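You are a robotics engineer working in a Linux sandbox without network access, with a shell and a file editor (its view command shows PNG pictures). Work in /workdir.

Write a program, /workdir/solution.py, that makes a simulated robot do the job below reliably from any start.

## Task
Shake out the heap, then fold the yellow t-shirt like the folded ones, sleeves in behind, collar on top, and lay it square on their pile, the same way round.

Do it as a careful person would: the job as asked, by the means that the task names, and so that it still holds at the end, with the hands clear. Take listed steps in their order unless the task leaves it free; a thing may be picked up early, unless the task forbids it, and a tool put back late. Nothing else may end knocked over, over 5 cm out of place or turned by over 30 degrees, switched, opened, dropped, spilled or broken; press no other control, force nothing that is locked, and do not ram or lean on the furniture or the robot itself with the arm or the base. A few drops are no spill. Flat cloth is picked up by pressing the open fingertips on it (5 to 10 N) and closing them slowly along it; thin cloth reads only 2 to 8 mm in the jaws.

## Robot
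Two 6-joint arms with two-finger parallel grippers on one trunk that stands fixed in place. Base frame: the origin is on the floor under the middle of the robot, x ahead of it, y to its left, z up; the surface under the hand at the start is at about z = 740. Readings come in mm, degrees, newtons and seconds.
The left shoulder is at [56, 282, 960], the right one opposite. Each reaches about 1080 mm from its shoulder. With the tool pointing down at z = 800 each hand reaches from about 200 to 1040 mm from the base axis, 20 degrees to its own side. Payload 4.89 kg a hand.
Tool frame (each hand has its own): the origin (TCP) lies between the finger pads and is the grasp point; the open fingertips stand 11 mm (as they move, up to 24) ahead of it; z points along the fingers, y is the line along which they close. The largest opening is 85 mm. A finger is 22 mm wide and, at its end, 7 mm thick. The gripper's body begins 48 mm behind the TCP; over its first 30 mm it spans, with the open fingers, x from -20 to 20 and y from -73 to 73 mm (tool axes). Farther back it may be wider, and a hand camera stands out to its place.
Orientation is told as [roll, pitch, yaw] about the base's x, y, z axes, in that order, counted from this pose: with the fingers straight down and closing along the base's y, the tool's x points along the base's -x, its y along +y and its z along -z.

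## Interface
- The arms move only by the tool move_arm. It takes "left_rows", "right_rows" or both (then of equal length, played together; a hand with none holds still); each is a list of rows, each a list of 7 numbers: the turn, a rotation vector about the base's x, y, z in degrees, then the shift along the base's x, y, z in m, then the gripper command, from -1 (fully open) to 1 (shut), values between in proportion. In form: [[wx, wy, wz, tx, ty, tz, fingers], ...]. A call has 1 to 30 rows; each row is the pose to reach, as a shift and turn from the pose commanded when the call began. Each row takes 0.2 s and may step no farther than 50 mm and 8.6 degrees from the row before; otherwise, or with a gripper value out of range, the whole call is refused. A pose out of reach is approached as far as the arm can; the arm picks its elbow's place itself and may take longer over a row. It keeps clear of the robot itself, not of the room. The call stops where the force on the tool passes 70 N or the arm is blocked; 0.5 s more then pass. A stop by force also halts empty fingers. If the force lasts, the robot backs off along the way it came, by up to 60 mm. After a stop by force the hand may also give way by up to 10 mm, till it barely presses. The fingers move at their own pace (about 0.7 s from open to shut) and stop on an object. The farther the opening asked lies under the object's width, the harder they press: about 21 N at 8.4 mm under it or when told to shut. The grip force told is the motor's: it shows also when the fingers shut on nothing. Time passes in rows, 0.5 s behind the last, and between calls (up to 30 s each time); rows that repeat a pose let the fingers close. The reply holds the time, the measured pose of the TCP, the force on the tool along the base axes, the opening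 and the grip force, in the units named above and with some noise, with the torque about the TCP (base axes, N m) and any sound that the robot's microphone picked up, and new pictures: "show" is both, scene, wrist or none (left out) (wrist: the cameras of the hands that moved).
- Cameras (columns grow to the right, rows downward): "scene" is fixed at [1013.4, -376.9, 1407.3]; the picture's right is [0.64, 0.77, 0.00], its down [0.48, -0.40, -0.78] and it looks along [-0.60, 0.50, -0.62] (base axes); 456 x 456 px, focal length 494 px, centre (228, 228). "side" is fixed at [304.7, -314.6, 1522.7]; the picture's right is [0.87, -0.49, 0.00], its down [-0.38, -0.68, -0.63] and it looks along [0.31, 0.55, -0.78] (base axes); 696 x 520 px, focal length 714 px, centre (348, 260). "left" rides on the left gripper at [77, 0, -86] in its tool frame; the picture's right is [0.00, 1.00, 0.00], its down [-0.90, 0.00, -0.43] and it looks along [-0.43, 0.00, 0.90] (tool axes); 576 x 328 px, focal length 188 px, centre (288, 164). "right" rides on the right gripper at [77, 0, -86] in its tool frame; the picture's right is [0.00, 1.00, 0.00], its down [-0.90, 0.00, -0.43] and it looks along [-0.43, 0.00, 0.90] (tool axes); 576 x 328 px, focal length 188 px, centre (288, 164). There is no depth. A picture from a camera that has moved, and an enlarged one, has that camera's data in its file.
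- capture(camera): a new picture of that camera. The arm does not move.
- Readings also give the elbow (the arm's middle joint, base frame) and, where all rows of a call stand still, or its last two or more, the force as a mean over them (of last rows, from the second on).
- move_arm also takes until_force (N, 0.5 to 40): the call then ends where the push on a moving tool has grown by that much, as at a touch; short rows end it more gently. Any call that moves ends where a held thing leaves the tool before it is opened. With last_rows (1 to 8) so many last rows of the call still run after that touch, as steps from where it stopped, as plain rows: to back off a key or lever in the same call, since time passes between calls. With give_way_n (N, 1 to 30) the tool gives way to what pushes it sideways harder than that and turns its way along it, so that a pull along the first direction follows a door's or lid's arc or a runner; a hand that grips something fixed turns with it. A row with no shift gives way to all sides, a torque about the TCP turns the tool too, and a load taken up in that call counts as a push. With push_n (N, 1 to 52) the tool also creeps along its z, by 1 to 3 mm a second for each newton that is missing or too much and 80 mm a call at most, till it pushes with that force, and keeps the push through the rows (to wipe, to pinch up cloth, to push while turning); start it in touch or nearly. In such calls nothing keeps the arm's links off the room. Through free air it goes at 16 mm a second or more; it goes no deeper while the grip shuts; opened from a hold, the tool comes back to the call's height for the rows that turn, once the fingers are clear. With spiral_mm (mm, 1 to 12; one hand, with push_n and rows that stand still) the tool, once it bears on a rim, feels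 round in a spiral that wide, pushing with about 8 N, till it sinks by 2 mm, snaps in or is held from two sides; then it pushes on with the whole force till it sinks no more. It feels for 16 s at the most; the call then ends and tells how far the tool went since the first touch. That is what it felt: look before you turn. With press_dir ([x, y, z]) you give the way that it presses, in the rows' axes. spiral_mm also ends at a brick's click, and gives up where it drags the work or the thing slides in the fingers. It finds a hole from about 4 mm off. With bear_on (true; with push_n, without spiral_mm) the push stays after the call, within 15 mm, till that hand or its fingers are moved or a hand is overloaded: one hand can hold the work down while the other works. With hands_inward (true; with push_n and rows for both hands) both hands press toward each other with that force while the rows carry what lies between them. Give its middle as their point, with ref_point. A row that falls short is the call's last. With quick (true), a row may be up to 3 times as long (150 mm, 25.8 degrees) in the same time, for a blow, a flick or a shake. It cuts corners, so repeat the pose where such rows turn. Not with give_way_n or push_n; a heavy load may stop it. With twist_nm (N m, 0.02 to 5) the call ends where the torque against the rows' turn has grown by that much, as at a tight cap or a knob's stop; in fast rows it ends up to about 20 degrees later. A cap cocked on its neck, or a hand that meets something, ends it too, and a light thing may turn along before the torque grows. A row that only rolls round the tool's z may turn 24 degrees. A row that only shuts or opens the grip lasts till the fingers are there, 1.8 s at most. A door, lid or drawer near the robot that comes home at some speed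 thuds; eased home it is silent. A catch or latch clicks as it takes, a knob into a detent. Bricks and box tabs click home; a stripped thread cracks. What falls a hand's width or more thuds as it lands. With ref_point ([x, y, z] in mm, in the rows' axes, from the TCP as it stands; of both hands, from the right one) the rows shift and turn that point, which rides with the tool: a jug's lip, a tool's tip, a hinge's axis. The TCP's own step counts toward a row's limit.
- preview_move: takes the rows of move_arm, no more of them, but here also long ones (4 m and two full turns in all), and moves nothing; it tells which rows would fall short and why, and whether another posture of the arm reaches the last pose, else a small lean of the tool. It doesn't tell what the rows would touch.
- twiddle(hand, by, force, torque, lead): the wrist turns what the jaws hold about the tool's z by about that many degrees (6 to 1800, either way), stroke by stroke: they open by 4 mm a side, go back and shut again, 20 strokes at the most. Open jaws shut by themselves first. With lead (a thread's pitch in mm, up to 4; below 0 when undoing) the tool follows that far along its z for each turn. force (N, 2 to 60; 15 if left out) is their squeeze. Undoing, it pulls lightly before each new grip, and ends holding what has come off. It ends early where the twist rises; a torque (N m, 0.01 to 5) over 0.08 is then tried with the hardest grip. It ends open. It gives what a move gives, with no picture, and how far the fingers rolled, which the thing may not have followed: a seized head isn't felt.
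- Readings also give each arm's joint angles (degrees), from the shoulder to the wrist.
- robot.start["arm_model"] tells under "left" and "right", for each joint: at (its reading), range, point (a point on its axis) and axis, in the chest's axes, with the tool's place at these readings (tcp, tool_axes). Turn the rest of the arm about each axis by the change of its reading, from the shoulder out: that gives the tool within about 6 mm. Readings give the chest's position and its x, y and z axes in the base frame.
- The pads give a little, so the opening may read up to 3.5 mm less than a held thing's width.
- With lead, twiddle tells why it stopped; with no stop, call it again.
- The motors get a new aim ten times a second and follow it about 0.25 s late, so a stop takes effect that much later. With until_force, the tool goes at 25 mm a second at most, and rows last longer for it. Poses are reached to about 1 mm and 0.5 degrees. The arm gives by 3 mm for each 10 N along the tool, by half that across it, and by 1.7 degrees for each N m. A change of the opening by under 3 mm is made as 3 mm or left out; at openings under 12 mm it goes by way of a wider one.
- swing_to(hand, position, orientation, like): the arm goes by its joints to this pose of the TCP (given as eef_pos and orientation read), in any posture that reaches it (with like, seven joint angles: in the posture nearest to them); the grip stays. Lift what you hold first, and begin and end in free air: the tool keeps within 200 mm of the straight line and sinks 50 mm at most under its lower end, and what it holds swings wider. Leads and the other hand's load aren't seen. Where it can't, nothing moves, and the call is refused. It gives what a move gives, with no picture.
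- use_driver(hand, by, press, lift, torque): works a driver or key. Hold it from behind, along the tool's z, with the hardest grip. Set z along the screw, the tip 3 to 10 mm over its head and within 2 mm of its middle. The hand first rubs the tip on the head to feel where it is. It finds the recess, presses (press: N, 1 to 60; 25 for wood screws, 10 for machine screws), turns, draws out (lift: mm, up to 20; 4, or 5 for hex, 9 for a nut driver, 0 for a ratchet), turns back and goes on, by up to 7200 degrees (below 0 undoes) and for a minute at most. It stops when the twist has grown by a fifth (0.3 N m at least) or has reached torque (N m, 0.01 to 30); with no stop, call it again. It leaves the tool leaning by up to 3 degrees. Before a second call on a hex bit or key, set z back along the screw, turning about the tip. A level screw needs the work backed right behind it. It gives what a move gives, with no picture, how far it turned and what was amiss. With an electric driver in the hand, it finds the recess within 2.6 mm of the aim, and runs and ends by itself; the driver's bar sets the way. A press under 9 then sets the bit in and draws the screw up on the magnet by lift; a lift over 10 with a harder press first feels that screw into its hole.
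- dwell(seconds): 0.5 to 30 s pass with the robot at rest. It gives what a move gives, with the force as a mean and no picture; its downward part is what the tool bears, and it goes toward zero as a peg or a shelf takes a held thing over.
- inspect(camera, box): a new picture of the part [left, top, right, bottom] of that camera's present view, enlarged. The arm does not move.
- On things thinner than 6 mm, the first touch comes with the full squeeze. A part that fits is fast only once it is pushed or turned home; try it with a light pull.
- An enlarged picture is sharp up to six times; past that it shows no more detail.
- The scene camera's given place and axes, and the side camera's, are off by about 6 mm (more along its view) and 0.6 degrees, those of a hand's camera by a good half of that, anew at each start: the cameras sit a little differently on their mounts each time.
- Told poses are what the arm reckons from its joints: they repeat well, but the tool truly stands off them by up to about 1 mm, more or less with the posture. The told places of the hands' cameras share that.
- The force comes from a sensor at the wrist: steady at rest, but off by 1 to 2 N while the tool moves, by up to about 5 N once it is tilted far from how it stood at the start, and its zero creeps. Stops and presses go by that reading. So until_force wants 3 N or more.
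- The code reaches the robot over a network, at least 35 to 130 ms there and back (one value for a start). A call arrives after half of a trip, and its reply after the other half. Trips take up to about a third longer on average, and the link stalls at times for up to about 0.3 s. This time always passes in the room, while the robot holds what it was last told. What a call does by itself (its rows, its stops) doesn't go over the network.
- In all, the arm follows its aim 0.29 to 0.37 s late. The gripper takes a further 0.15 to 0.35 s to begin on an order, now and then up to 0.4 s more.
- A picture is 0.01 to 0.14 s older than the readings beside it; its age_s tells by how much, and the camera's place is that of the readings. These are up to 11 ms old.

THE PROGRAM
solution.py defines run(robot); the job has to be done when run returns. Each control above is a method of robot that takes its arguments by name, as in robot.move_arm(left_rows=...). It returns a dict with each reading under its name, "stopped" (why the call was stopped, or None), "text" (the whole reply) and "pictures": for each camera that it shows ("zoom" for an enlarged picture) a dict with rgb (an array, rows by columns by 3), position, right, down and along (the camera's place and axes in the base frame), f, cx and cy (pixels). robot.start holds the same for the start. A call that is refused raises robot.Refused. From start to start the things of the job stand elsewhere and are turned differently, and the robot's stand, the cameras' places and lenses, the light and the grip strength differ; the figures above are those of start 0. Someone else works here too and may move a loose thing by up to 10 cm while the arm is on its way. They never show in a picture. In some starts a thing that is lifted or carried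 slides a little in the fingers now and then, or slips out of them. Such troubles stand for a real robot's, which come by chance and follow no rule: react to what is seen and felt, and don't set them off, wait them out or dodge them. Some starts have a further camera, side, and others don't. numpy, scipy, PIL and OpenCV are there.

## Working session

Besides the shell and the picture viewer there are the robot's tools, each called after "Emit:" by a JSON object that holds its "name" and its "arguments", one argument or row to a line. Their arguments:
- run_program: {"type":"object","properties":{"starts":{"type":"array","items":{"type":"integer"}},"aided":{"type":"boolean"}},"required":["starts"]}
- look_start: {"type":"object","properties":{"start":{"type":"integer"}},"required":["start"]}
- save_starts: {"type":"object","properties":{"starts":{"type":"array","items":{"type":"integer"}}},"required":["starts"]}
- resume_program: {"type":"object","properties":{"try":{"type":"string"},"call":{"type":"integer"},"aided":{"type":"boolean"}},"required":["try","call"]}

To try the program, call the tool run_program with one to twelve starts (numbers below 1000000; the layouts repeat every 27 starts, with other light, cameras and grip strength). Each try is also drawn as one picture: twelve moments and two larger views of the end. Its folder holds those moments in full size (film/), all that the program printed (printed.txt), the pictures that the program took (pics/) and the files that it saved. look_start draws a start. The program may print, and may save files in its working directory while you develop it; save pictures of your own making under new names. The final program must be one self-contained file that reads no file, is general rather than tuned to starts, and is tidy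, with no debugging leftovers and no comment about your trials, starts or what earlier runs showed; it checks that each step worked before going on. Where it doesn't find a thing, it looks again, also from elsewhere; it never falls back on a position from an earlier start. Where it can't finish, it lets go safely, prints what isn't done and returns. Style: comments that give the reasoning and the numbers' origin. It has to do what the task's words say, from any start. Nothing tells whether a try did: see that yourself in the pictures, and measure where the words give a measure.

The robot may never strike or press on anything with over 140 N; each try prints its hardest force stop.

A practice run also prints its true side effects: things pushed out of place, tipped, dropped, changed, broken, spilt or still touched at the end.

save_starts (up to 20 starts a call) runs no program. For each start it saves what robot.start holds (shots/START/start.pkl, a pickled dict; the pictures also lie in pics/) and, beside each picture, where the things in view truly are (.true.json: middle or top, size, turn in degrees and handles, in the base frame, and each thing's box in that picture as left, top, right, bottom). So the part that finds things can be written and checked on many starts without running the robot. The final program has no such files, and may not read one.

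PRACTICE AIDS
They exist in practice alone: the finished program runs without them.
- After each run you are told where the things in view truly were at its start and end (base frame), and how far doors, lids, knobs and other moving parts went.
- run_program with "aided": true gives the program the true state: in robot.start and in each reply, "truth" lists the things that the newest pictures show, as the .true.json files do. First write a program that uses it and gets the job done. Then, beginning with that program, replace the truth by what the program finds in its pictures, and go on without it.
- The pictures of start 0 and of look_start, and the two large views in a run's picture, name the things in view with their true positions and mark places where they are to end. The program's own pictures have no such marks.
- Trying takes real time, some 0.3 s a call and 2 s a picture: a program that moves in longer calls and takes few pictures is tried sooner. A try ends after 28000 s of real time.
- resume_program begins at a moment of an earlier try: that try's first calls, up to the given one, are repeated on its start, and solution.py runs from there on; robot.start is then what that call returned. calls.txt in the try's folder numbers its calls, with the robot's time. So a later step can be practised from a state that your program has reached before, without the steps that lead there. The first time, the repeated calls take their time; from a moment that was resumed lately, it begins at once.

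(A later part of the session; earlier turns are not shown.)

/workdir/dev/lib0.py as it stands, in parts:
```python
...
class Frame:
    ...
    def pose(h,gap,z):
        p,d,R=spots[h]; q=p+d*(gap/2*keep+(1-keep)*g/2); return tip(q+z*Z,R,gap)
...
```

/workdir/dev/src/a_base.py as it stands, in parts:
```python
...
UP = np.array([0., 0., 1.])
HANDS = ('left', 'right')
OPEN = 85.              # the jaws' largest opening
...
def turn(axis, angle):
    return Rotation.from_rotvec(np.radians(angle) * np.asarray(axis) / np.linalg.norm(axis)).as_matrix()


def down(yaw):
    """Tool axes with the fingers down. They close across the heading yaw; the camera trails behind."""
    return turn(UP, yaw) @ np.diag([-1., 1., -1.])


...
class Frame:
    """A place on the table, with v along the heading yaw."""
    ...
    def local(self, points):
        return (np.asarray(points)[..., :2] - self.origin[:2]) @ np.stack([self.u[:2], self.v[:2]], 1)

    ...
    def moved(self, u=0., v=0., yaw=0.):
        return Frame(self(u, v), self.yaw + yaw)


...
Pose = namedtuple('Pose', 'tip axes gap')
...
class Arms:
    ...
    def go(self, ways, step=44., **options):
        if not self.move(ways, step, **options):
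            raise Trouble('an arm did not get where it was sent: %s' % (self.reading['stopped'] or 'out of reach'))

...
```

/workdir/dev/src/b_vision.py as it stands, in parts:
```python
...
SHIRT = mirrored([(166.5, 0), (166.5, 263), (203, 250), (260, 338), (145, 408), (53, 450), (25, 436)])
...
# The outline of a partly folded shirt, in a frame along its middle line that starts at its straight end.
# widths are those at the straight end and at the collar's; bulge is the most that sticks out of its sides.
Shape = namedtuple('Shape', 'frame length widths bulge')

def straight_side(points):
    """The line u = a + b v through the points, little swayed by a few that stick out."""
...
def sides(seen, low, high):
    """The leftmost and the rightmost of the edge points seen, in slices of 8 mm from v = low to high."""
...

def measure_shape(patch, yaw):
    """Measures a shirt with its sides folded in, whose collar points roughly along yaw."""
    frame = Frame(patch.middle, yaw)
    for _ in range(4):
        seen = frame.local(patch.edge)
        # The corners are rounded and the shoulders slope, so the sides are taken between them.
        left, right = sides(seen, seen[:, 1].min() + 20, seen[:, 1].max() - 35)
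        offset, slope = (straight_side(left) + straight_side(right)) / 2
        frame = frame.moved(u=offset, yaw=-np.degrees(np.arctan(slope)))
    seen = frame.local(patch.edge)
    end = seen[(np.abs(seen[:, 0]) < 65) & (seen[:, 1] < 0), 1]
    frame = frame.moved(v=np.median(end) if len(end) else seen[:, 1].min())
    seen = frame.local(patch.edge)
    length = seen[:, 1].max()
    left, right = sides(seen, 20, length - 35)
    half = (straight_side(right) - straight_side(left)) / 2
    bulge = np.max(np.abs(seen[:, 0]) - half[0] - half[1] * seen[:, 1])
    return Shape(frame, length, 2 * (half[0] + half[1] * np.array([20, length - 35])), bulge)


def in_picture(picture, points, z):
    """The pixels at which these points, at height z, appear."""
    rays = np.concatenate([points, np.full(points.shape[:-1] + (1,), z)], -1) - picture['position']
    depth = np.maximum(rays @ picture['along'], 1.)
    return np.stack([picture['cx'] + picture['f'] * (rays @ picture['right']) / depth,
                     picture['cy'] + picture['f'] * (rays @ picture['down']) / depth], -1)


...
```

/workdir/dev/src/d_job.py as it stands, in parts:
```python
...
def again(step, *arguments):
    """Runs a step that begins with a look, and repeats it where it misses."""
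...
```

View /workdir/dev/o.png

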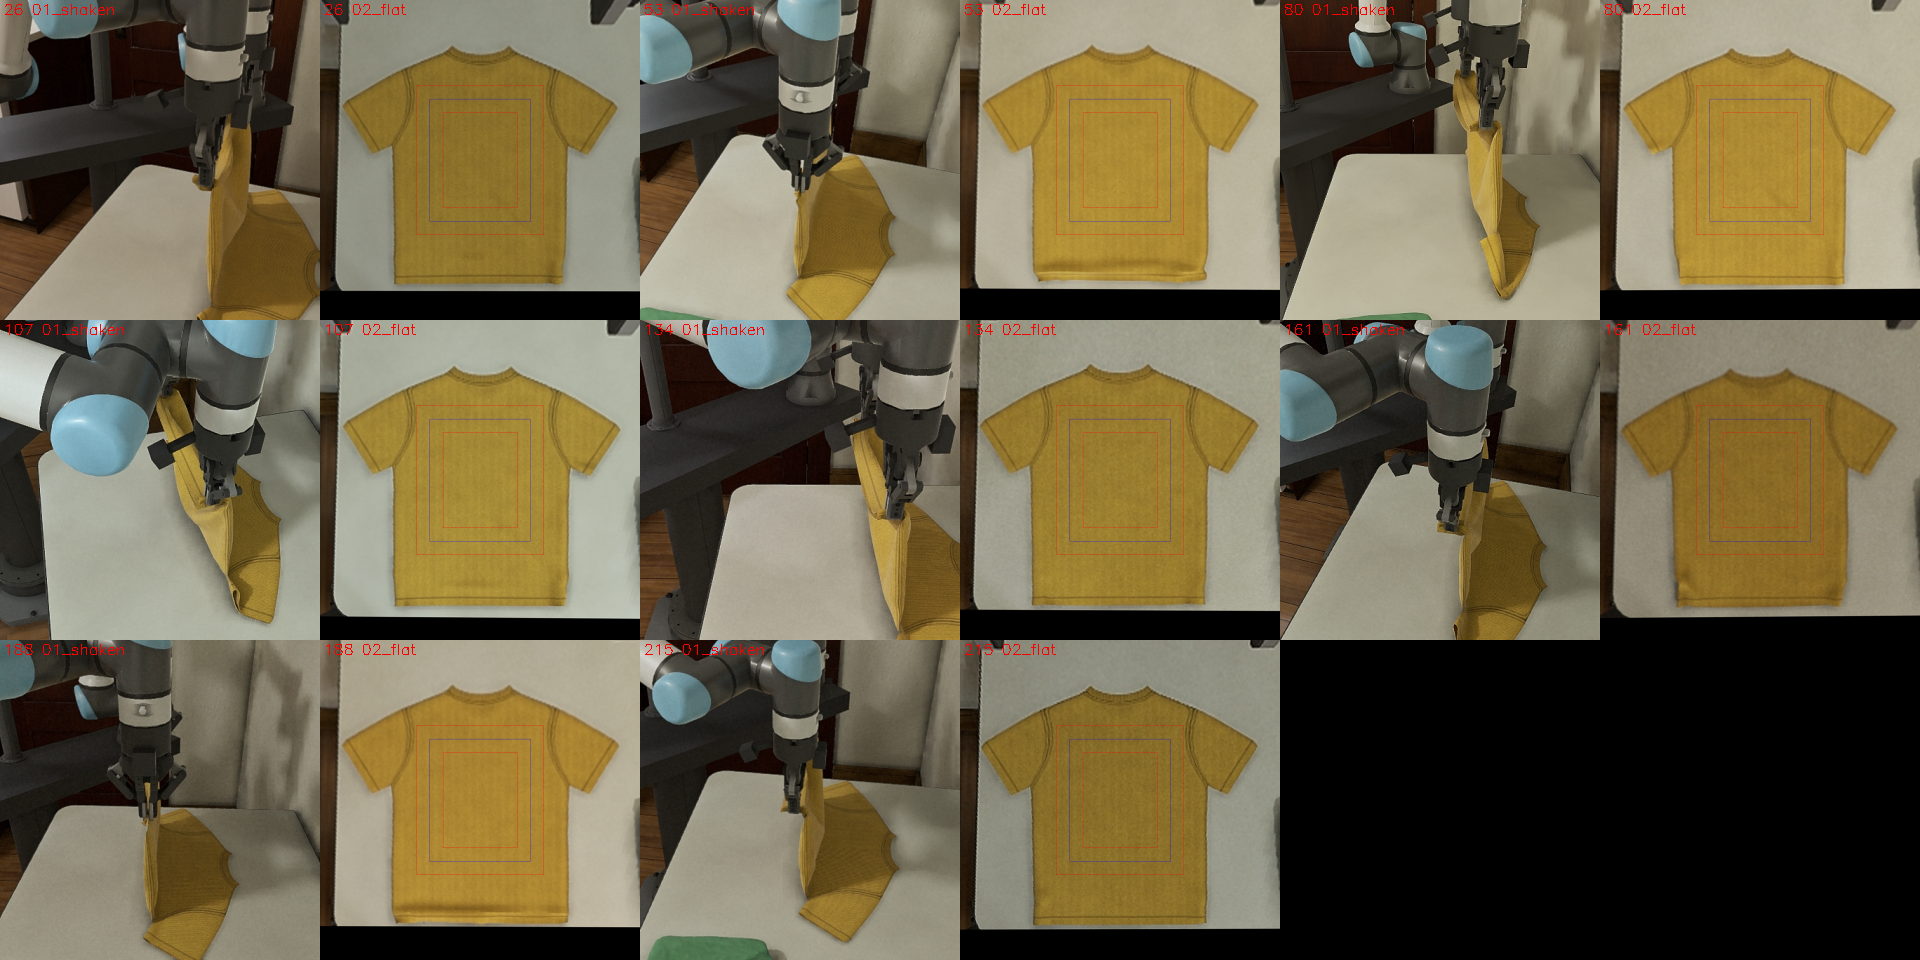

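```bash
cd /workdir; cat > dev/src/c_plans.py <<'E'


# ---------------------------------------------------------------- the hands' ways

# A plan holds a way, a list of poses, for each hand. Its first pose is where the shut fingers take the
# cloth; where it ends by letting go, its last three poses do that.

PILE_SIZE = np.array([189., 229.])      # width and length of a folded shirt on the pile

PINCH_DEPTH = 34.       # how far in from an edge it is pinched; under 24 it may slip beneath the fingers
CORNER = (SHIRT[0, 0] - PINCH_DEPTH, 25.)       # the grip on a corner of the hem
CUFF = (218., 328.)                             # and on a cuff, in line with the shoulder

# Half the width that the sides are folded to. Both lie under half the pile's, since the cloth spreads by some
# 8 a side when it hangs; the hem's half is the narrower so that it hides under the collar's.
FOLD_AT_HEM = 74.
FOLD_AT_COLLAR = 86.
HEM_SHORT = 20.         # the hem stops this far short of the collar points, behind the shoulders
HEM_SHIFT = -7.         # and this far aside, since the side folded last spreads more than the first
GRIP_APART = 55.        # the folded shirt is held this far to either side of its middle
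GRIP_DEPTH = 30.        # and this far in from its fold
LEAN = 46.              # the left hand's lean then; with more its camera would meet the table

# The open shirt with its left side folded in; the bend adds 6 at the hem.
HALF_FOLDED = np.r_[SHIRT[:9], [(-FOLD_AT_COLLAR, 433), (-FOLD_AT_HEM - 6, 0)]]


def part(plan, start, stop=None):
    return {hand: way[start:stop] for hand, way in plan.items()}


def letting_go(pose, away, gap=26.):
    """Opens the jaws just enough to free the cloth, and draws them off over its edge, so that it falls flat."""
    return [Pose(pose.tip + by, pose.axes, gap) for by in (0., away, 1.3 * away + 45 * UP)]


def shaking(shirt, table):
    """Three plans: to lift the shirt by the corners of its hem, to flick it, and to draw it flat again.

    The shoulders keep to the table, since a collar or a sleeve that hangs free may land folded under.
    """
    top = 230.      # the cloth then lifts off up to the armpits
    lift, flick, spread = {}, {}, {}
    for hand, side in zip(HANDS, (-1, 1)):
        def held(rise, u=0., v=0., z=0.):
            # The hands go forward about as far as they rise, so the cloth is peeled off and not dragged.
            ahead = 1.25 * (np.hypot(rise, 60) - 60)
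            return Pose(shirt(side * (CORNER[0] + u), CORNER[1] + ahead + v, table + 3 + rise + z), down(shirt.yaw), 0.)

        lift[hand] = [held(rise) for rise in np.linspace(0, top, 9)]
        # A quick row cuts corners, so each turning point counts twice.
        flick[hand] = ([held(top, v=-50, z=-70)] * 2 + [held(top)] * 2) * 3 + [held(top)] * 2
        # It ends a few mm wider and nearer than it began, which pulls the slack out.
        way = [held(top * (1 - done), 6 * done, -8 * done, 5 * done) for done in np.linspace(0, 1, 9)]
        spread[hand] = way + letting_go(way[-1], 30 * side * shirt.u + 10 * UP, 30.)
    return lift, flick, spread


def turning_over(start, end, axes, rise, roll):
    """Carries a pinched edge from start to end along half an ellipse, while the hand rolls along by roll.

    rise is the height as a part of the half width: at 1 the cloth stays taut.
    """
    span = end - start
    hinge = np.cross(UP, span)
    half = np.linalg.norm(hinge) / 2
    return [Pose(start + span * (1 - np.cos(angle)) / 2 + rise * half * np.sin(angle) * UP,
                 turn(hinge, roll * angle / np.pi) @ axes, 0.) for angle in np.linspace(0, np.pi, 9 + int(half / 15))]


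def side_fold(shirt, side, table):
    """Folds a side over the back, by its hem and its cuff; side is -1 for the left and 1 for the right."""
    # Each grip ends at its mirror image in the fold, less what the pinch and the bend take up (8 and 22).
    # The cuff also goes 10 towards the hem, and by a nearly taut arc: both draw the shoulder in.
    spots = {'right': (CORNER, (2 * FOLD_AT_HEM - CORNER[0] + 8, CORNER[1])),
             'left': (CUFF, (2 * FOLD_AT_COLLAR - CUFF[0] + 22, CUFF[1] - 10))}
    plan = {}
    for hand, (start, end) in spots.items():
        way = turning_over(shirt(side * start[0], start[1], table + 3), shirt(side * end[0], end[1], table + 15),
                           down(shirt.yaw), 0.95, 40.)
        plan[hand] = way + letting_go(way[-1], -30 * side * shirt.u + 18 * UP, 23.)
    return plan


def hem_fold(strip, table):
    """Folds the hem up to the shoulders. The hands stand back to back, since their cameras would meet."""
    frame, depth = strip.frame, 30.
    end = strip.length - HEM_SHORT - depth - 22     # the pinched edge and the hem's curl reach on that far
    plan = {}
    for hand, side in zip(HANDS, (-1, 1)):
        # A low arc rolls the fold along; a taut one would drag the shirt.
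        way = turning_over(frame(60 * side, depth, table + 6), frame(60 * side + HEM_SHIFT, end, table + 25),
                           down(frame.yaw + 90 * side), 0.65, 0.)
        plan[hand] = way + letting_go(way[-1], 30 * frame.v + 2 * UP, 23.)
    return plan


def holding(hand, frame, v, z, tilt=0.):
    """The pose of a hand on the folded shirt's fold; tilt turns the hanging cloth towards lying along v.

    The left hand leans, which lengthens its reach and makes room for the right one's camera. It keeps that
    lean from pinch to release, so that it does not twist the cloth.
    """
    axes = down(frame.yaw - 90)
    if hand == 'right':
        return Pose(frame(GRIP_APART, v, z), turn(frame.u, tilt) @ axes, 0.)
    axes = turn(frame.u, tilt) @ turn(frame.v, -LEAN) @ axes
    return Pose(frame(-GRIP_APART, v, z) - 11 * axes[:, 0], axes, 0.)      # it bears on its fingers' corners


def hanging_length(length):
    return length - GRIP_DEPTH + 20     # the cloth in the fold straightens when it hangs


def lifting(bundle, table):
    """Lifts the folded shirt by its fold, swinging over its collar so that it is hardly dragged."""
    frame = bundle.frame.moved(yaw=180)
    height = hanging_length(bundle.length) + 75     # clear of the pile
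    return {hand: [holding(hand, frame, -GRIP_DEPTH - 120 * (1 - np.cos(angle)), table + 5 + height * np.sin(angle))
                   for angle in np.linspace(0, np.pi / 2, 12)] for hand in HANDS}


def laying(length, pile, top):
    """Lands the hanging collar at the pile's far edge, lays the rest down towards the near one, and lets go."""
    hang = hanging_length(length)
    start = PILE_SIZE[1] / 2 - 12
    end = -PILE_SIZE[1] / 2 + GRIP_DEPTH - 11       # the pinched fold springs back by about 11
    # As the hands come down as far as they go back, the cloth is neither dragged nor heaped.
    spots = [(start, hang + 38, 15), (start - 5, hang - 18, 15), (start + 0.35 * (end - start), 0.66 * hang, 15),
             (start + 0.76 * (end - start), 0.31 * hang, 20), (end, 12, 25)]
    plan = {}
    for hand in HANDS:
        way = [holding(hand, pile, v, top + z, tilt) for v, z, tilt in spots]
        # The jaws open a little upward, so that the lower finger does not dig into the pile.
        last = way[-1]._replace(tip=way[-1].tip + 4.4 * turn(pile.u, 25) @ pile.v)
        plan[hand] = way + letting_go(last, -(GRIP_DEPTH + 8) * pile.v + 8 * UP)
    return plan


def pushing(pile, goal, table):
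    """The right hand's way to push the pile to the goal, down at its lowest shirt, so that all on it rides along."""
    across, along = pile.local(goal)
    by = across * pile.u + np.clip(along, -0.6 * abs(across), 0.6 * abs(across)) * pile.v   # or the fingers slip
    far = np.linalg.norm(by)
    ahead = by / far
    # The fingers point 17 degrees to the right. That lengthens the reach for a push to the left, where their
    # sides bear, 11 from their middle; for one to the right it gets their tips in under what overhangs.
    axes = turn(pile.v, -17) @ down(pile.yaw - 90)
    # They straddle the line through the pile's middle, so the pile does not turn.
    touch = pile(0, 0, table + 7) - ahead * (PILE_SIZE[0] / 2 + (2 if across > 0 else 11)) * far / abs(across)
    return [Pose(touch + on * ahead + up * UP, axes, OPEN)
            for on, up in ((-40, 80), (-40, 0), (far, 0), (far - 30, 3), (far - 35, 90))]
E
python3 - <<'E'
import numpy as np
exec(open('/workdir/dev/src/a_base.py').read()); exec(open('/workdir/dev/src/b_vision.py').read())
new={}; old={}
for d,p in ((new,'/workdir/dev/src/c_plans.py'),(old,'/workdir/dev/src_bak1/c_plans.py')):
    d.update(globals()); exec(open(p).read(),d)
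P=Frame((800,-400),50)
for by in (np.array([-100,110.,0]),np.array([100,-110.,0])):
    a=new['pushing'](P,P.origin+by,740); b=old['pushing'](P,by,740)
    print(np.abs(np.array([p.tip for p in a])-np.array([p.tip for p in b])).max(), np.abs(a[0].axes-b[0].axes).max())
E
cat dev/src/b_vision.py | grep -n "Shape" ; grep -h "n=11" runs/029*/log.txt | grep -v push_n | grep "tip.*74[0-9]\.\|tip.*75[0-9]\." | sed 's/.*ok=//; s/miss [0-9.]*//g' | cut -c1-190 | head -30
```

```text
0.0 0.016734348905737606
0.0 0.016645289652210682
152:Shape = namedtuple('Shape', 'frame length widths bulge')
192:    return Shape(frame, length, 2 * (half[0] + half[1] * np.array([20, length - 35])), bulge)
True  | l tip [612.2 136.2 755.3]  F [ 1.1 -1.5  7.8] g 8.7/11.4 sf -448 | r tip [695.5  77.8 747.7]  F [0.6 2.  4.4] g 6.5/22.5 sf -83
True  | l tip [573.3  81.3 755.2]  F [3.6 1.7 8.7] g 7.2/6.4 sf -454 | r tip [649.   13.2 747.9]  F [1.5 1.8 6.4] g 7.5/18.2 sf -159
True  | l tip [669.2 203.6 810.4]  F [ 0.3  0.3 -0.4] g 23.8/0.1 sf -257 | r tip [745.  109.5 809. ]  F [-0.3  0.2 -0.8] g 23.0/0.0 sf -38
True  | l tip [631.4 133.9 755.9]  F [0.7 0.8 5.3] g 7.9/7.3 sf -421 | r tip [703.4  63.3 748.5]  F [1.1 2.2 7.2] g 7.9/8.5 sf -85
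True  | l tip [564.9  60.8 754.8]  F [0.5 1.3 3.2] g 8.1/8.8 sf -452 | r tip [643.6  -2.8 747.8]  F [0.7 2.3 6.4] g 6.3/27.1 sf -173
True  | l tip [586.9  80.6 755.1]  F [1.9 3.1 6.1] g 7.3/5.9 sf -440 | r tip [660.5  10.3 748.9]  F [1.8 1.6 7.2] g 6.3/15.2 sf -153
True  | l tip [597.5 109.4 755.4]  F [0.9 0.9 4.1] g 8.0/5.7 sf -448 | r tip [678.4  46.6 748.5]  F [0.4 1.8 5.3] g 7.1/22.7 sf -116
True  | l tip [581.4  93.5 755.2]  F [3.2 3.1 6.9] g 8.1/7.0 sf -457 | r tip [665.9  36.7 749.2]  F [0.  3.2 8.4] g 5.6/22.4 sf -132
True  | l tip [600.5 112.4 755.4]  F [ 1.9 -0.5  5.4] g 8.0/8.1 sf -446 | r tip [681.5  50.3 748.4]  F [0.9 2.4 6.3] g 8.0/8.9 sf -111
True  | l tip [578.6  96.2 755.3]  F [2.1 2.4 4.5] g 8.1/4.4 sf -461 | r tip [664.8  41.4 749.5]  F [0.5 2.3 6.8] g 6.7/18.5 sf -131
True  | l tip [611.5 142.2 755.4]  F [-0.9  2.5  3.8] g 6.5/17.8 sf -449 | r tip [689.8  78.  748.5]  F [0.8 1.7 4.7] g 6.8/18.3 sf -86
True  | l tip [602.9 112.2 754.9]  F [2.6 1.1 3.5] g 7.5/9.8 sf -441 | r tip [678.1  42.9 748.3]  F [1.1 1.7 5.6] g 7.5/8.3 sf -118
True  | l tip [586.3  90.2 755.5]  F [ 1.  -0.9  4.5] g 7.6/7.3 sf -450 | r tip [667.7  29.2 748.7]  F [-0.3  1.4  7.3] g 8.0/13.3 sf -136
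```

```bash
cd /workdir; python3 - <<'E'
p='dev/src/b_vision.py'; s=open(p).read()
s=s.replace('''# widths are those at the straight end and at the collar's; bulge is the most that sticks out of its sides.
Shape = namedtuple('Shape', 'frame length widths bulge')''','''# widths are those at the straight end and at the collar's; bulge is the most that sticks out of its sides;
# neck is how far the far end dips between the collar's points.
Shape = namedtuple('Shape', 'frame length widths bulge neck')''')
a=s.index("def measure_shape"); b=s.index("def in_picture")
s=s[:a]+'''def measure_along(patch, yaw):
    """Measures a shirt with its sides folded in, taking its collar to point roughly along yaw."""
    frame = Frame(patch.middle, yaw)
    for _ in range(4):
        seen = frame.local(patch.edge)
        # The corners are rounded and the shoulders slope, so the sides are taken between them.
        left, right = sides(seen, seen[:, 1].min() + 20, seen[:, 1].max() - 35)
        offset, slope = (straight_side(left) + straight_side(right)) / 2
        frame = frame.moved(u=offset, yaw=-np.degrees(np.arctan(slope)))
    seen = frame.local(patch.edge)
    end = seen[(np.abs(seen[:, 0]) < 65) & (seen[:, 1] < 0), 1]
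    frame = frame.moved(v=np.median(end) if len(end) else seen[:, 1].min())
    seen = frame.local(patch.edge)
    length = seen[:, 1].max()
    left, right = sides(seen, 20, length - 35)
    half = (straight_side(right) - straight_side(left)) / 2
    bulge = np.max(np.abs(seen[:, 0]) - half[0] - half[1] * seen[:, 1])
    # The collar's points lie 53 to either side of the middle.
    left, middle, right = (seen[np.abs(seen[:, 0] - u) < wide, 1].max(initial=0.)
                           for u, wide in ((-53, 25), (0, 10), (53, 25)))
    return Shape(frame, length, 2 * (half[0] + half[1] * np.array([20, length - 35])), bulge,
                 (left + right) / 2 - middle)


def measure_shape(patch, yaw):
    """The same, however it is turned. Its collar is at the end with the dip, in doubt the one towards yaw."""
    _, size, angle = cv2.minAreaRect(patch.edge.astype('f4'))
    lengthwise = angle + 90 * (size[1] > size[0])
    return max((measure_along(patch, lengthwise + about) for about in (0, 180)),
               key=lambda shape: shape.neck + 3 * np.cos(np.radians(shape.frame.yaw - yaw)))


'''+s[b:]
open(p,'w').write(s)
E
ls runs/029_start19/pics | tr '\n' ' '; cat runs/029_start19/pics/$(ls runs/029_start19/pics | grep json | grep -v true| tail -1); grep "# mount" runs/029_start19/log.txt
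```

```text
000_left.json 000_left.png 000_right.json 000_right.png 000_scene.json 000_scene.png 000_side.json 000_side.png 002_right.json 002_right.png 005_right.json 005_right.png 007_right.json 007_right.png 014_right.json 014_right.png 016_right.json 016_right.png 019_right.json 019_right.png 021_right.json 021_right.png 024_right.json 024_right.png 026_right.json 026_right.png 029_right.json 029_right.png 039_right.json 039_right.png 040_zoom.json 040_zoom.png 042_right.json 042_right.png 051_right.json 051_right.png 052_zoom.json 052_zoom.png 054_right.json 054_right.png 063_right.json 063_right.png 070_right.json 070_right.png 078_right.json 078_right.png 080_right.json 080_right.png 081_zoom.json 081_zoom.png 084_right.json 084_right.png 091_right.json 091_right.png 096_right.json 096_right.png 097_zoom.json 097_zoom.png 102_right.json 102_right.png 103_zoom.json 103_zoom.png {"position": [744.8, -370.0, 1119.4], "right": [0.7805, 0.6252, -0.0036], "down": [0.5651, -0.703, 0.4317], "along": [0.2674, -0.339, -0.902], "f": 275.7, "cx": 287.3, "cy": 235.8, "age_s": 0.033}# mount [ 0.1 -0.9 -3.6  0.  -0.2 -0. ] 0.88
```

```bash
cd /workdir/dev/src; cat a_base.py; cat ../b.sh; cat v.py z_dbg.py
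```

```text
"""Folds the yellow t-shirt and lays it on the pile of folded ones.

Lengths are mm, angles degrees, forces N. Each garment has its own frame: v runs towards its collar,
u to the right of that.
"""
from collections import namedtuple
from itertools import chain

import cv2
import numpy as np
from scipy.optimize import least_squares
from scipy.spatial import cKDTree
from scipy.spatial.transform import Rotation

UP = np.array([0., 0., 1.])
HANDS = ('left', 'right')
OPEN = 85.              # the jaws' largest opening
TABLE_TOLD = 740.       # the height given for the top; a touch measures it


class Trouble(Exception):
    """A step did not work and cannot be put right."""


class Miss(Trouble):
    """A step did not work, but may after a new look."""


# ---------------------------------------------------------------- geometry

def wrap(angle):
    return (angle + 180.) % 360. - 180.


def turn(axis, angle):
    return Rotation.from_rotvec(np.radians(angle) * np.asarray(axis) / np.linalg.norm(axis)).as_matrix()


def down(yaw):
    """Tool axes with the fingers down. They close across the heading yaw; the camera trails behind."""
    return turn(UP, yaw) @ np.diag([-1., 1., -1.])


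def heading(vector):
    return np.degrees(np.arctan2(vector[1], vector[0]))


class Frame:
    """A place on the table, with v along the heading yaw."""

    def __init__(self, origin, yaw):
        self.origin = np.array([origin[0], origin[1], 0.])
        self.yaw = wrap(yaw)
        self.v = turn(UP, yaw)[:, 0]
        self.u = np.cross(self.v, UP)

    def __call__(self, u, v, z=0.):
        return self.origin + u * self.u + v * self.v + z * UP

    def local(self, points):
        return (np.asarray(points)[..., :2] - self.origin[:2]) @ np.stack([self.u[:2], self.v[:2]], 1)

    def world(self, points):
        return self.origin[:2] + np.asarray(points) @ np.stack([self.u[:2], self.v[:2]])

    def moved(self, u=0., v=0., yaw=0.):
        return Frame(self(u, v), self.yaw + yaw)


# ---------------------------------------------------------------- arms

# tip is the point midway between the fingertips, since it is they that meet the table and the cloth.
Pose = namedtuple('Pose', 'tip axes gap')

# From the arm model: each arm turns about an upright axis here, and its wrist lies 134 mm inboard of it.
ARM_BASE = {'left': np.array([60., 420., 960.]), 'right': np.array([60., -420., 960.])}
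WRIST_ASIDE = {'left': -134., 'right': 134.}
ARM_LENGTH = 803.       # upper arm and forearm make 817; the rest keeps the elbow from locking


def overhang(gap):
    """How far the fingertips stand ahead of the TCP: 11 when open, 24 when shut, on links 57 long."""
    return np.sqrt(57.15 ** 2 - (gap / 2 - 5) ** 2) - 32.9


def tcp(pose):
    return pose.tip - overhang(pose.gap) * pose.axes[:, 2]


def shortfall(hand, pose):
    """By how much the arm is too short for the pose; below zero it reaches."""
    along = pose.axes[:, 2]
    wrist = tcp(pose) - 242. * along - ARM_BASE[hand]       # the last two axes cross 242 behind the TCP
    swing = np.radians(heading(wrist)) - np.arcsin(WRIST_ASIDE[hand] / max(np.hypot(*wrist[:2]), 135.))
    ahead = np.array([np.cos(swing), np.sin(swing), 0.])
    link = np.cross(along, np.cross(UP, ahead))
    forearm_end = wrist - 100. * link / np.linalg.norm(link)    # and the forearm ends 100 from there
    return np.hypot(forearm_end @ ahead, forearm_end[2]) - ARM_LENGTH


def shifted(ways, by):
    return {hand: [pose._replace(tip=pose.tip + by) for pose in way] for hand, way in ways.items()}


def least_shift(plans, direction, limit):
    """How far the plans, each a way for each hand, have to be shifted so that all of them are within reach."""
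    def worst(far):
        return max(shortfall(hand, pose) for ways in plans
                   for hand, way in shifted(ways, far * direction).items() for pose in way)

    return min(np.arange(0., limit + 1, 5.), key=lambda far: (max(worst(far), 0.), far))


def within_reach(hand, pose):
    """The pose, drawn back towards the arm's base as far as it has to be."""
    inward = Frame(pose.tip, heading(ARM_BASE[hand] - pose.tip)).v
    for _ in range(100):
        if shortfall(hand, pose) <= 0:
            break
        pose = pose._replace(tip=pose.tip + 5 * inward)
    return pose


class Arms:
    """Plays paths of poses as rows, and keeps track of the commanded pose that rows count from."""

    def __init__(self, robot):
        self.robot = robot
        self.reading = robot.start
        self.aim = {}
        for hand in HANDS:
            holding = self.reading[hand + '_finger_force'] > 2
            self.aim[hand] = self.measured(hand, 0. if holding else min(self.gap(hand), OPEN))

    def gap(self, hand):
        return self.reading[hand + '_finger_gap']

    def force(self, hand):
        return np.array(self.reading[hand + '_ft_force'])

    def measured(self, hand, gap=None):
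        gap = self.aim[hand].gap if gap is None else gap
        axes = Rotation.from_euler('xyz', self.reading[hand + '_orientation'], degrees=True).as_matrix() @ down(0)
        return Pose(np.array(self.reading[hand + '_eef_pos']) + overhang(gap) * axes[:, 2], axes, gap)

    def shifted(self, hand, by=0., gap=None):
        aim = self.aim[hand]
        return Pose(aim.tip + by, aim.axes, aim.gap if gap is None else gap)

    def move(self, ways, step=44., **options):
        """Takes the hands through their lists of poses, in step with each other and at most step a row.

        Returns whether they got to the end.
        """
        at = {hand: self.aim[hand] for hand in ways}
        rows = []
        for index in range(max(len(way) for way in ways.values())):
            to = {hand: way[min(index, len(way) - 1)] for hand, way in ways.items()}
            turns = {hand: Rotation.from_matrix(to[hand].axes @ at[hand].axes.T).as_rotvec() for hand in ways}
            count = max(max(np.linalg.norm(to[hand].tip - at[hand].tip) / step,
                            np.linalg.norm(tcp(to[hand]) - tcp(at[hand])) / max(step, 47.),
                            np.degrees(np.linalg.norm(turns[hand])) / 8.4, 1.) for hand in ways)
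            for part in np.linspace(0, 1, int(np.ceil(count - 1e-6)) + 1)[1:]:
                rows.append({hand: Pose(at[hand].tip + part * (to[hand].tip - at[hand].tip),
                                        Rotation.from_rotvec(part * turns[hand]).as_matrix() @ at[hand].axes,
                                        at[hand].gap + part * (to[hand].gap - at[hand].gap)) for hand in ways})
            at = to
        return all(self._play(rows[first:first + 30], options) for first in range(0, len(rows), 30))

    def _play(self, rows, options):
        call = {}
        for hand in rows[0]:
            aim = self.aim[hand]
            call[hand + '_rows'] = [
                [*Rotation.from_matrix(row[hand].axes @ aim.axes.T).as_rotvec(degrees=True).tolist(),
                 *((tcp(row[hand]) - tcp(aim)) / 1000).tolist(),
                 float(np.clip(1 - 2 * row[hand].gap / OPEN, -1, 1))] for row in rows]
        self.reading = self.robot.move_arm(**call, **options)
        arrived = not self.reading['stopped']
        for hand, goal in rows[-1].items():
            here = self.measured(hand, goal.gap)
            miss = np.linalg.norm(here.tip - goal.tip)
            if 'push_n' not in options and miss > 8:
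                arrived = False
            # After a stop or a push the commanded pose is where the tool got to. High above the table
            # nothing bends the arm, so the reading also clears what error has gathered in the aim.
            free = here.tip[2] > TABLE_TOLD + 150
            self.aim[hand] = here if free or not arrived or 'push_n' in options else goal
        return arrived

    def go(self, ways, step=44., **options):
        if not self.move(ways, step, **options):
            raise Trouble('an arm did not get where it was sent: %s' % (self.reading['stopped'] or 'out of reach'))

    def travel(self, goals, height):
        """Moves the hands to their goals through free air, at this height or above."""
        ways = {}
        for hand, goal in goals.items():
            aim = self.aim[hand]
            level = max(height, min(aim.tip[2], goal.tip[2]))
            start, end = (np.r_[tip[:2], max(tip[2], level)] for tip in (aim.tip, goal.tip))
            # The last joint has its ends behind the hand, so a wide turn goes by way of the heading ahead.
            yaws = [heading(np.cross(axes[:, 1], UP)) for axes in (aim.axes, goal.axes)]
            halfway = Rotation.from_matrix([aim.axes, goal.axes]).mean().as_matrix()
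            if abs(yaws[0] - yaws[1]) > 120:
                halfway = down(np.mean(yaws))
            way = [Pose(start, aim.axes, aim.gap), Pose((start + end) / 2, halfway, goal.gap),
                   Pose(end, goal.axes, goal.gap)]
            ways[hand] = [within_reach(hand, pose) for pose in way] + [goal]
        self.go(ways)

    def touch(self, hand, depth, force=4.):
        """Lowers the hand by at most depth till it bears on something; returns the fingertips' height."""
        if self.move({hand: [self.shifted(hand, -depth * UP)]}, step=4., until_force=force):
            raise Trouble('the fingers met nothing where a surface was expected')
        return self.aim[hand].tip[2]
#!/bin/bash
cd /workdir/dev/src; cat a_base.py b_vision.py c_plans.py d_job.py z_dbg.py "$@" > /workdir/solution.py; cd /workdir; python3 -m py_compile solution.py && echo built
VARS=[{},dict(PUSH_LEAN=22.,PUSH_UP=7.5,HEM_SHORT=14.)]


# ======================================================== DEBUG
import time as _time
np.set_printoptions(precision=1,suppress=True,linewidth=220)
_T0=_time.time()
_LOG=open('log.txt','w',buffering=1)
_LAST={}
def log(*a): print(*a,file=_LOG)
def fmt(x):
    if isinstance(x,Frame): return f"F({x.origin[0]:.1f},{x.origin[1]:.1f},{x.yaw:.1f})"
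    if isinstance(x,tuple): return '('+' '.join(f"{k}={fmt(v)}" for k,v in zip(getattr(x,'_fields',range(9)),x))+')'
    if isinstance(x,(float,np.floating)): return f"{x:.2f}"
    return str(x)
def note(*a): log('#',*map(fmt,a))
def peek(job,tag,frame,thick=None,half=160):
    if thick is not None: zoomed_top(job,tag,frame,job.table+thick,half*2.1,half)
    tell(_LAST['r'],tag,frame)
PEEK_ALL=False
def _picture(self):
    _LAST['r']=self.robot.capture(camera='right'); return remounted(_LAST['r']['pictures']['right'],self.mount)
Job.picture=_picture

_play0=Arms._play
def _play(self,rows,options):
    ok=_play0(self,rows,options); L=self.reading
    s=f"  [{_time.time()-_T0:4.0f}r {L['time_s']:5.1f}s] n={len(rows)} ok={ok} { {k:v for k,v in options.items() if k!='show'} or ''}"
    for h in rows[0]:
        m=self.measured(h)
        s+=f" | {h[0]} tip {m.tip} miss {np.linalg.norm(m.tip-rows[-1][h].tip):.1f} F {np.array(L[h+'_ft_force'])} g {L[h+'_finger_gap']}/{L[h+'_finger_force']} sf {max(shortfall(h,r[h]) for r in rows):.0f}"
    log(s)
    extra=[l for l in L['text'].split('\n') if not l.startswith(('left_','right_','chest','time_s')) and 'joints allow' not in l and 'force on the tool changed' not in l]
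    if extra: log('      >>',extra)
    return ok
Arms._play=_play
def truth(reading,name):
    for t in reading.get('truth',[]):
        if name in t['name']: return t
def true_shirt(reading):
    t=truth(reading,'yellow'); c=np.array(t['own_corners']); o=(c[0]+c[1])/2
    return Frame(o,heading(np.array(t['neck'])-o))
def true_pile(reading,name='green'):
    t=truth(reading,name); return t and Frame(t['centre'],t['yaw']+90)
def rel(A,B): return 'none' if A is None or B is None else f"{A.local(B.origin)} {wrap(B.yaw-A.yaw):.1f}"
def projp(pic,P):
    d=np.asarray(P,float)-np.array(pic['position']); z=d@np.array(pic['along'])
    return np.array([pic['cx']+pic['f']*(d@np.array(pic['right']))/z, pic['cy']+pic['f']*(d@np.array(pic['down']))/z]),z
def zoom(robot,P,size=380,cams=('scene','side')):
    for c in cams:
        if c not in robot.start['pictures'] and c in ('side',): 
            try: pic=robot.capture(camera=c)['pictures'][c]
            except Exception: continue
        pic=robot.start['pictures'][c] if c in ('scene','side') and c in robot.start['pictures'] else robot.capture(camera=c)['pictures'][c]
        uv,z=projp(pic,P); r=size/2*pic['f']/z; H,W=pic['rgb'].shape[:2]
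        r=min(r,H/2-1); x=np.clip(uv[0],r,W-r); y=np.clip(uv[1],r,H-r)
        robot.inspect(camera=c,box=[int(x-r),int(y-r),int(x+r),int(y+r)])
def watch(job,tag,P,frame,size=420,cams=('side',)):
    robot=job.robot
    for c in cams:
        r=robot.capture(camera=c); pic=r['pictures'][c]
        uv,z=projp(pic,P); q=size/2*pic['f']/z; H,W=pic['rgb'].shape[:2]
        q=min(q,H/2-1); x=np.clip(uv[0],q,W-q); y=np.clip(uv[1],q,H-q)
        z=robot.inspect(camera=c,box=[int(x-q),int(y-q),int(x+q),int(y+q)])['pictures']['zoom'] if c in('side','scene') else pic
        _LAST['n']=_LAST.get('n',0)+1
        cv2.imwrite(f"k{_LAST['n']:02d}_{tag}.png",z['rgb'][:,:,::-1])
    tell(r,tag,frame)
def tell(r,tag,frame):
    t=truth(r,'yellow')
    if t:
        c=np.array(t['own_corners']+[t['neck']]); c=np.c_[frame.local(c),c[:,2]].round().astype(int)
        k=np.array(t['corners']); k=frame.local(k).round().astype(int)
        log('   W',tag,'hem',*c[:2].tolist(),'slv',*c[2:4].tolist(),'neck',c[4].tolist(),'top',t['top_z'],'box',*k.tolist(),'pile',rel(frame,true_pile(r)),'blue',rel(frame,true_pile(r,'blue')))
import os,re
def start_no():
    m=re.search(r'start(\d+)',os.getcwd()); return int(m.group(1)) if m else None
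def left_eye(P,hd,dist,pitch=68):
    """pose of the left hand from which its camera sees P, looking along heading hd"""
    F=Frame(P,hd); axes=turn(F.u,pitch)@down(hd)
    ray=turn(F.u,pitch+8)@-UP
    cam=np.asarray(P,float)-dist*ray
    return Pose(cam-77*axes[:,0]+(86+11)*axes[:,2],axes,OPEN)
def watch_left(job,tag,P,frame,size=340):
    r=job.robot.capture(camera='left'); pic=r['pictures']['left']
    uv,z=projp(pic,P); q=size/2*pic['f']/z; H,W=pic['rgb'].shape[:2]
    q=min(q,H/2-1); x=np.clip(uv[0],q,W-q); y=np.clip(uv[1],q,H-q)
    z=job.robot.inspect(camera='left',box=[int(x-q),int(y-q),int(x+q),int(y+q)])['pictures']['zoom']
    _LAST['n']=_LAST.get('n',0)+1
    cv2.imwrite(f"k{_LAST['n']:02d}_{tag}.png",z['rgb'][::-1,::-1,::-1])
    tell(r,tag,frame)
def topview(job,tag,pic,frame,z,half=160):
    g=np.arange(-half,half,0.5); P=frame.world(np.stack(np.meshgrid(g,-g),-1))
    im=cv2.remap(pic['rgb'][:,:,::-1],in_picture(pic,P,z).astype('f4')-0.5,None,cv2.INTER_CUBIC)
    for m,c in ((0,(255,0,0)),(25,(0,0,255)),(-25,(0,0,255))):
        cv2.rectangle(im,(int(2*(half-94.5-m)),int(2*(half-114.5-m))),(int(2*(half+94.5+m)),int(2*(half+114.5+m))),c,1)
    _LAST['n']=_LAST.get('n',0)+1
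    cv2.imwrite(f"k{_LAST['n']:02d}_{tag}.png",im)
def zoomed_top(job,tag,frame,z,size=340,half=160):
    pic=_LAST['r']['pictures']['right']; uv,d=projp(pic,frame(0,0,z)); q=size/2*pic['f']/d*1.15; H,W=pic['rgb'].shape[:2]
    q=min(q,H/2-1); x=np.clip(uv[0],q,W-q); y=np.clip(uv[1],q,H-q)
    zp=job.robot.inspect(camera='right',box=[int(x-q),int(y-q),int(x+q),int(y+q)])['pictures']['zoom']
    topview(job,tag,remounted(zp,job.mount),frame,z,half)

_run0=run
VARS=[{}]
def run(robot):
    import traceback
    V=pick_variant(); log('# V',V); globals().update({k:v for k,v in V.items() if k.isupper()})
    try: main(robot)
    except Exception as e:
        log(traceback.format_exc()); print('EXC',repr(e)[:150])
def main(robot): _run0(robot)
def pick_variant(): return VARS[(start_no()//27)%len(VARS)]
```

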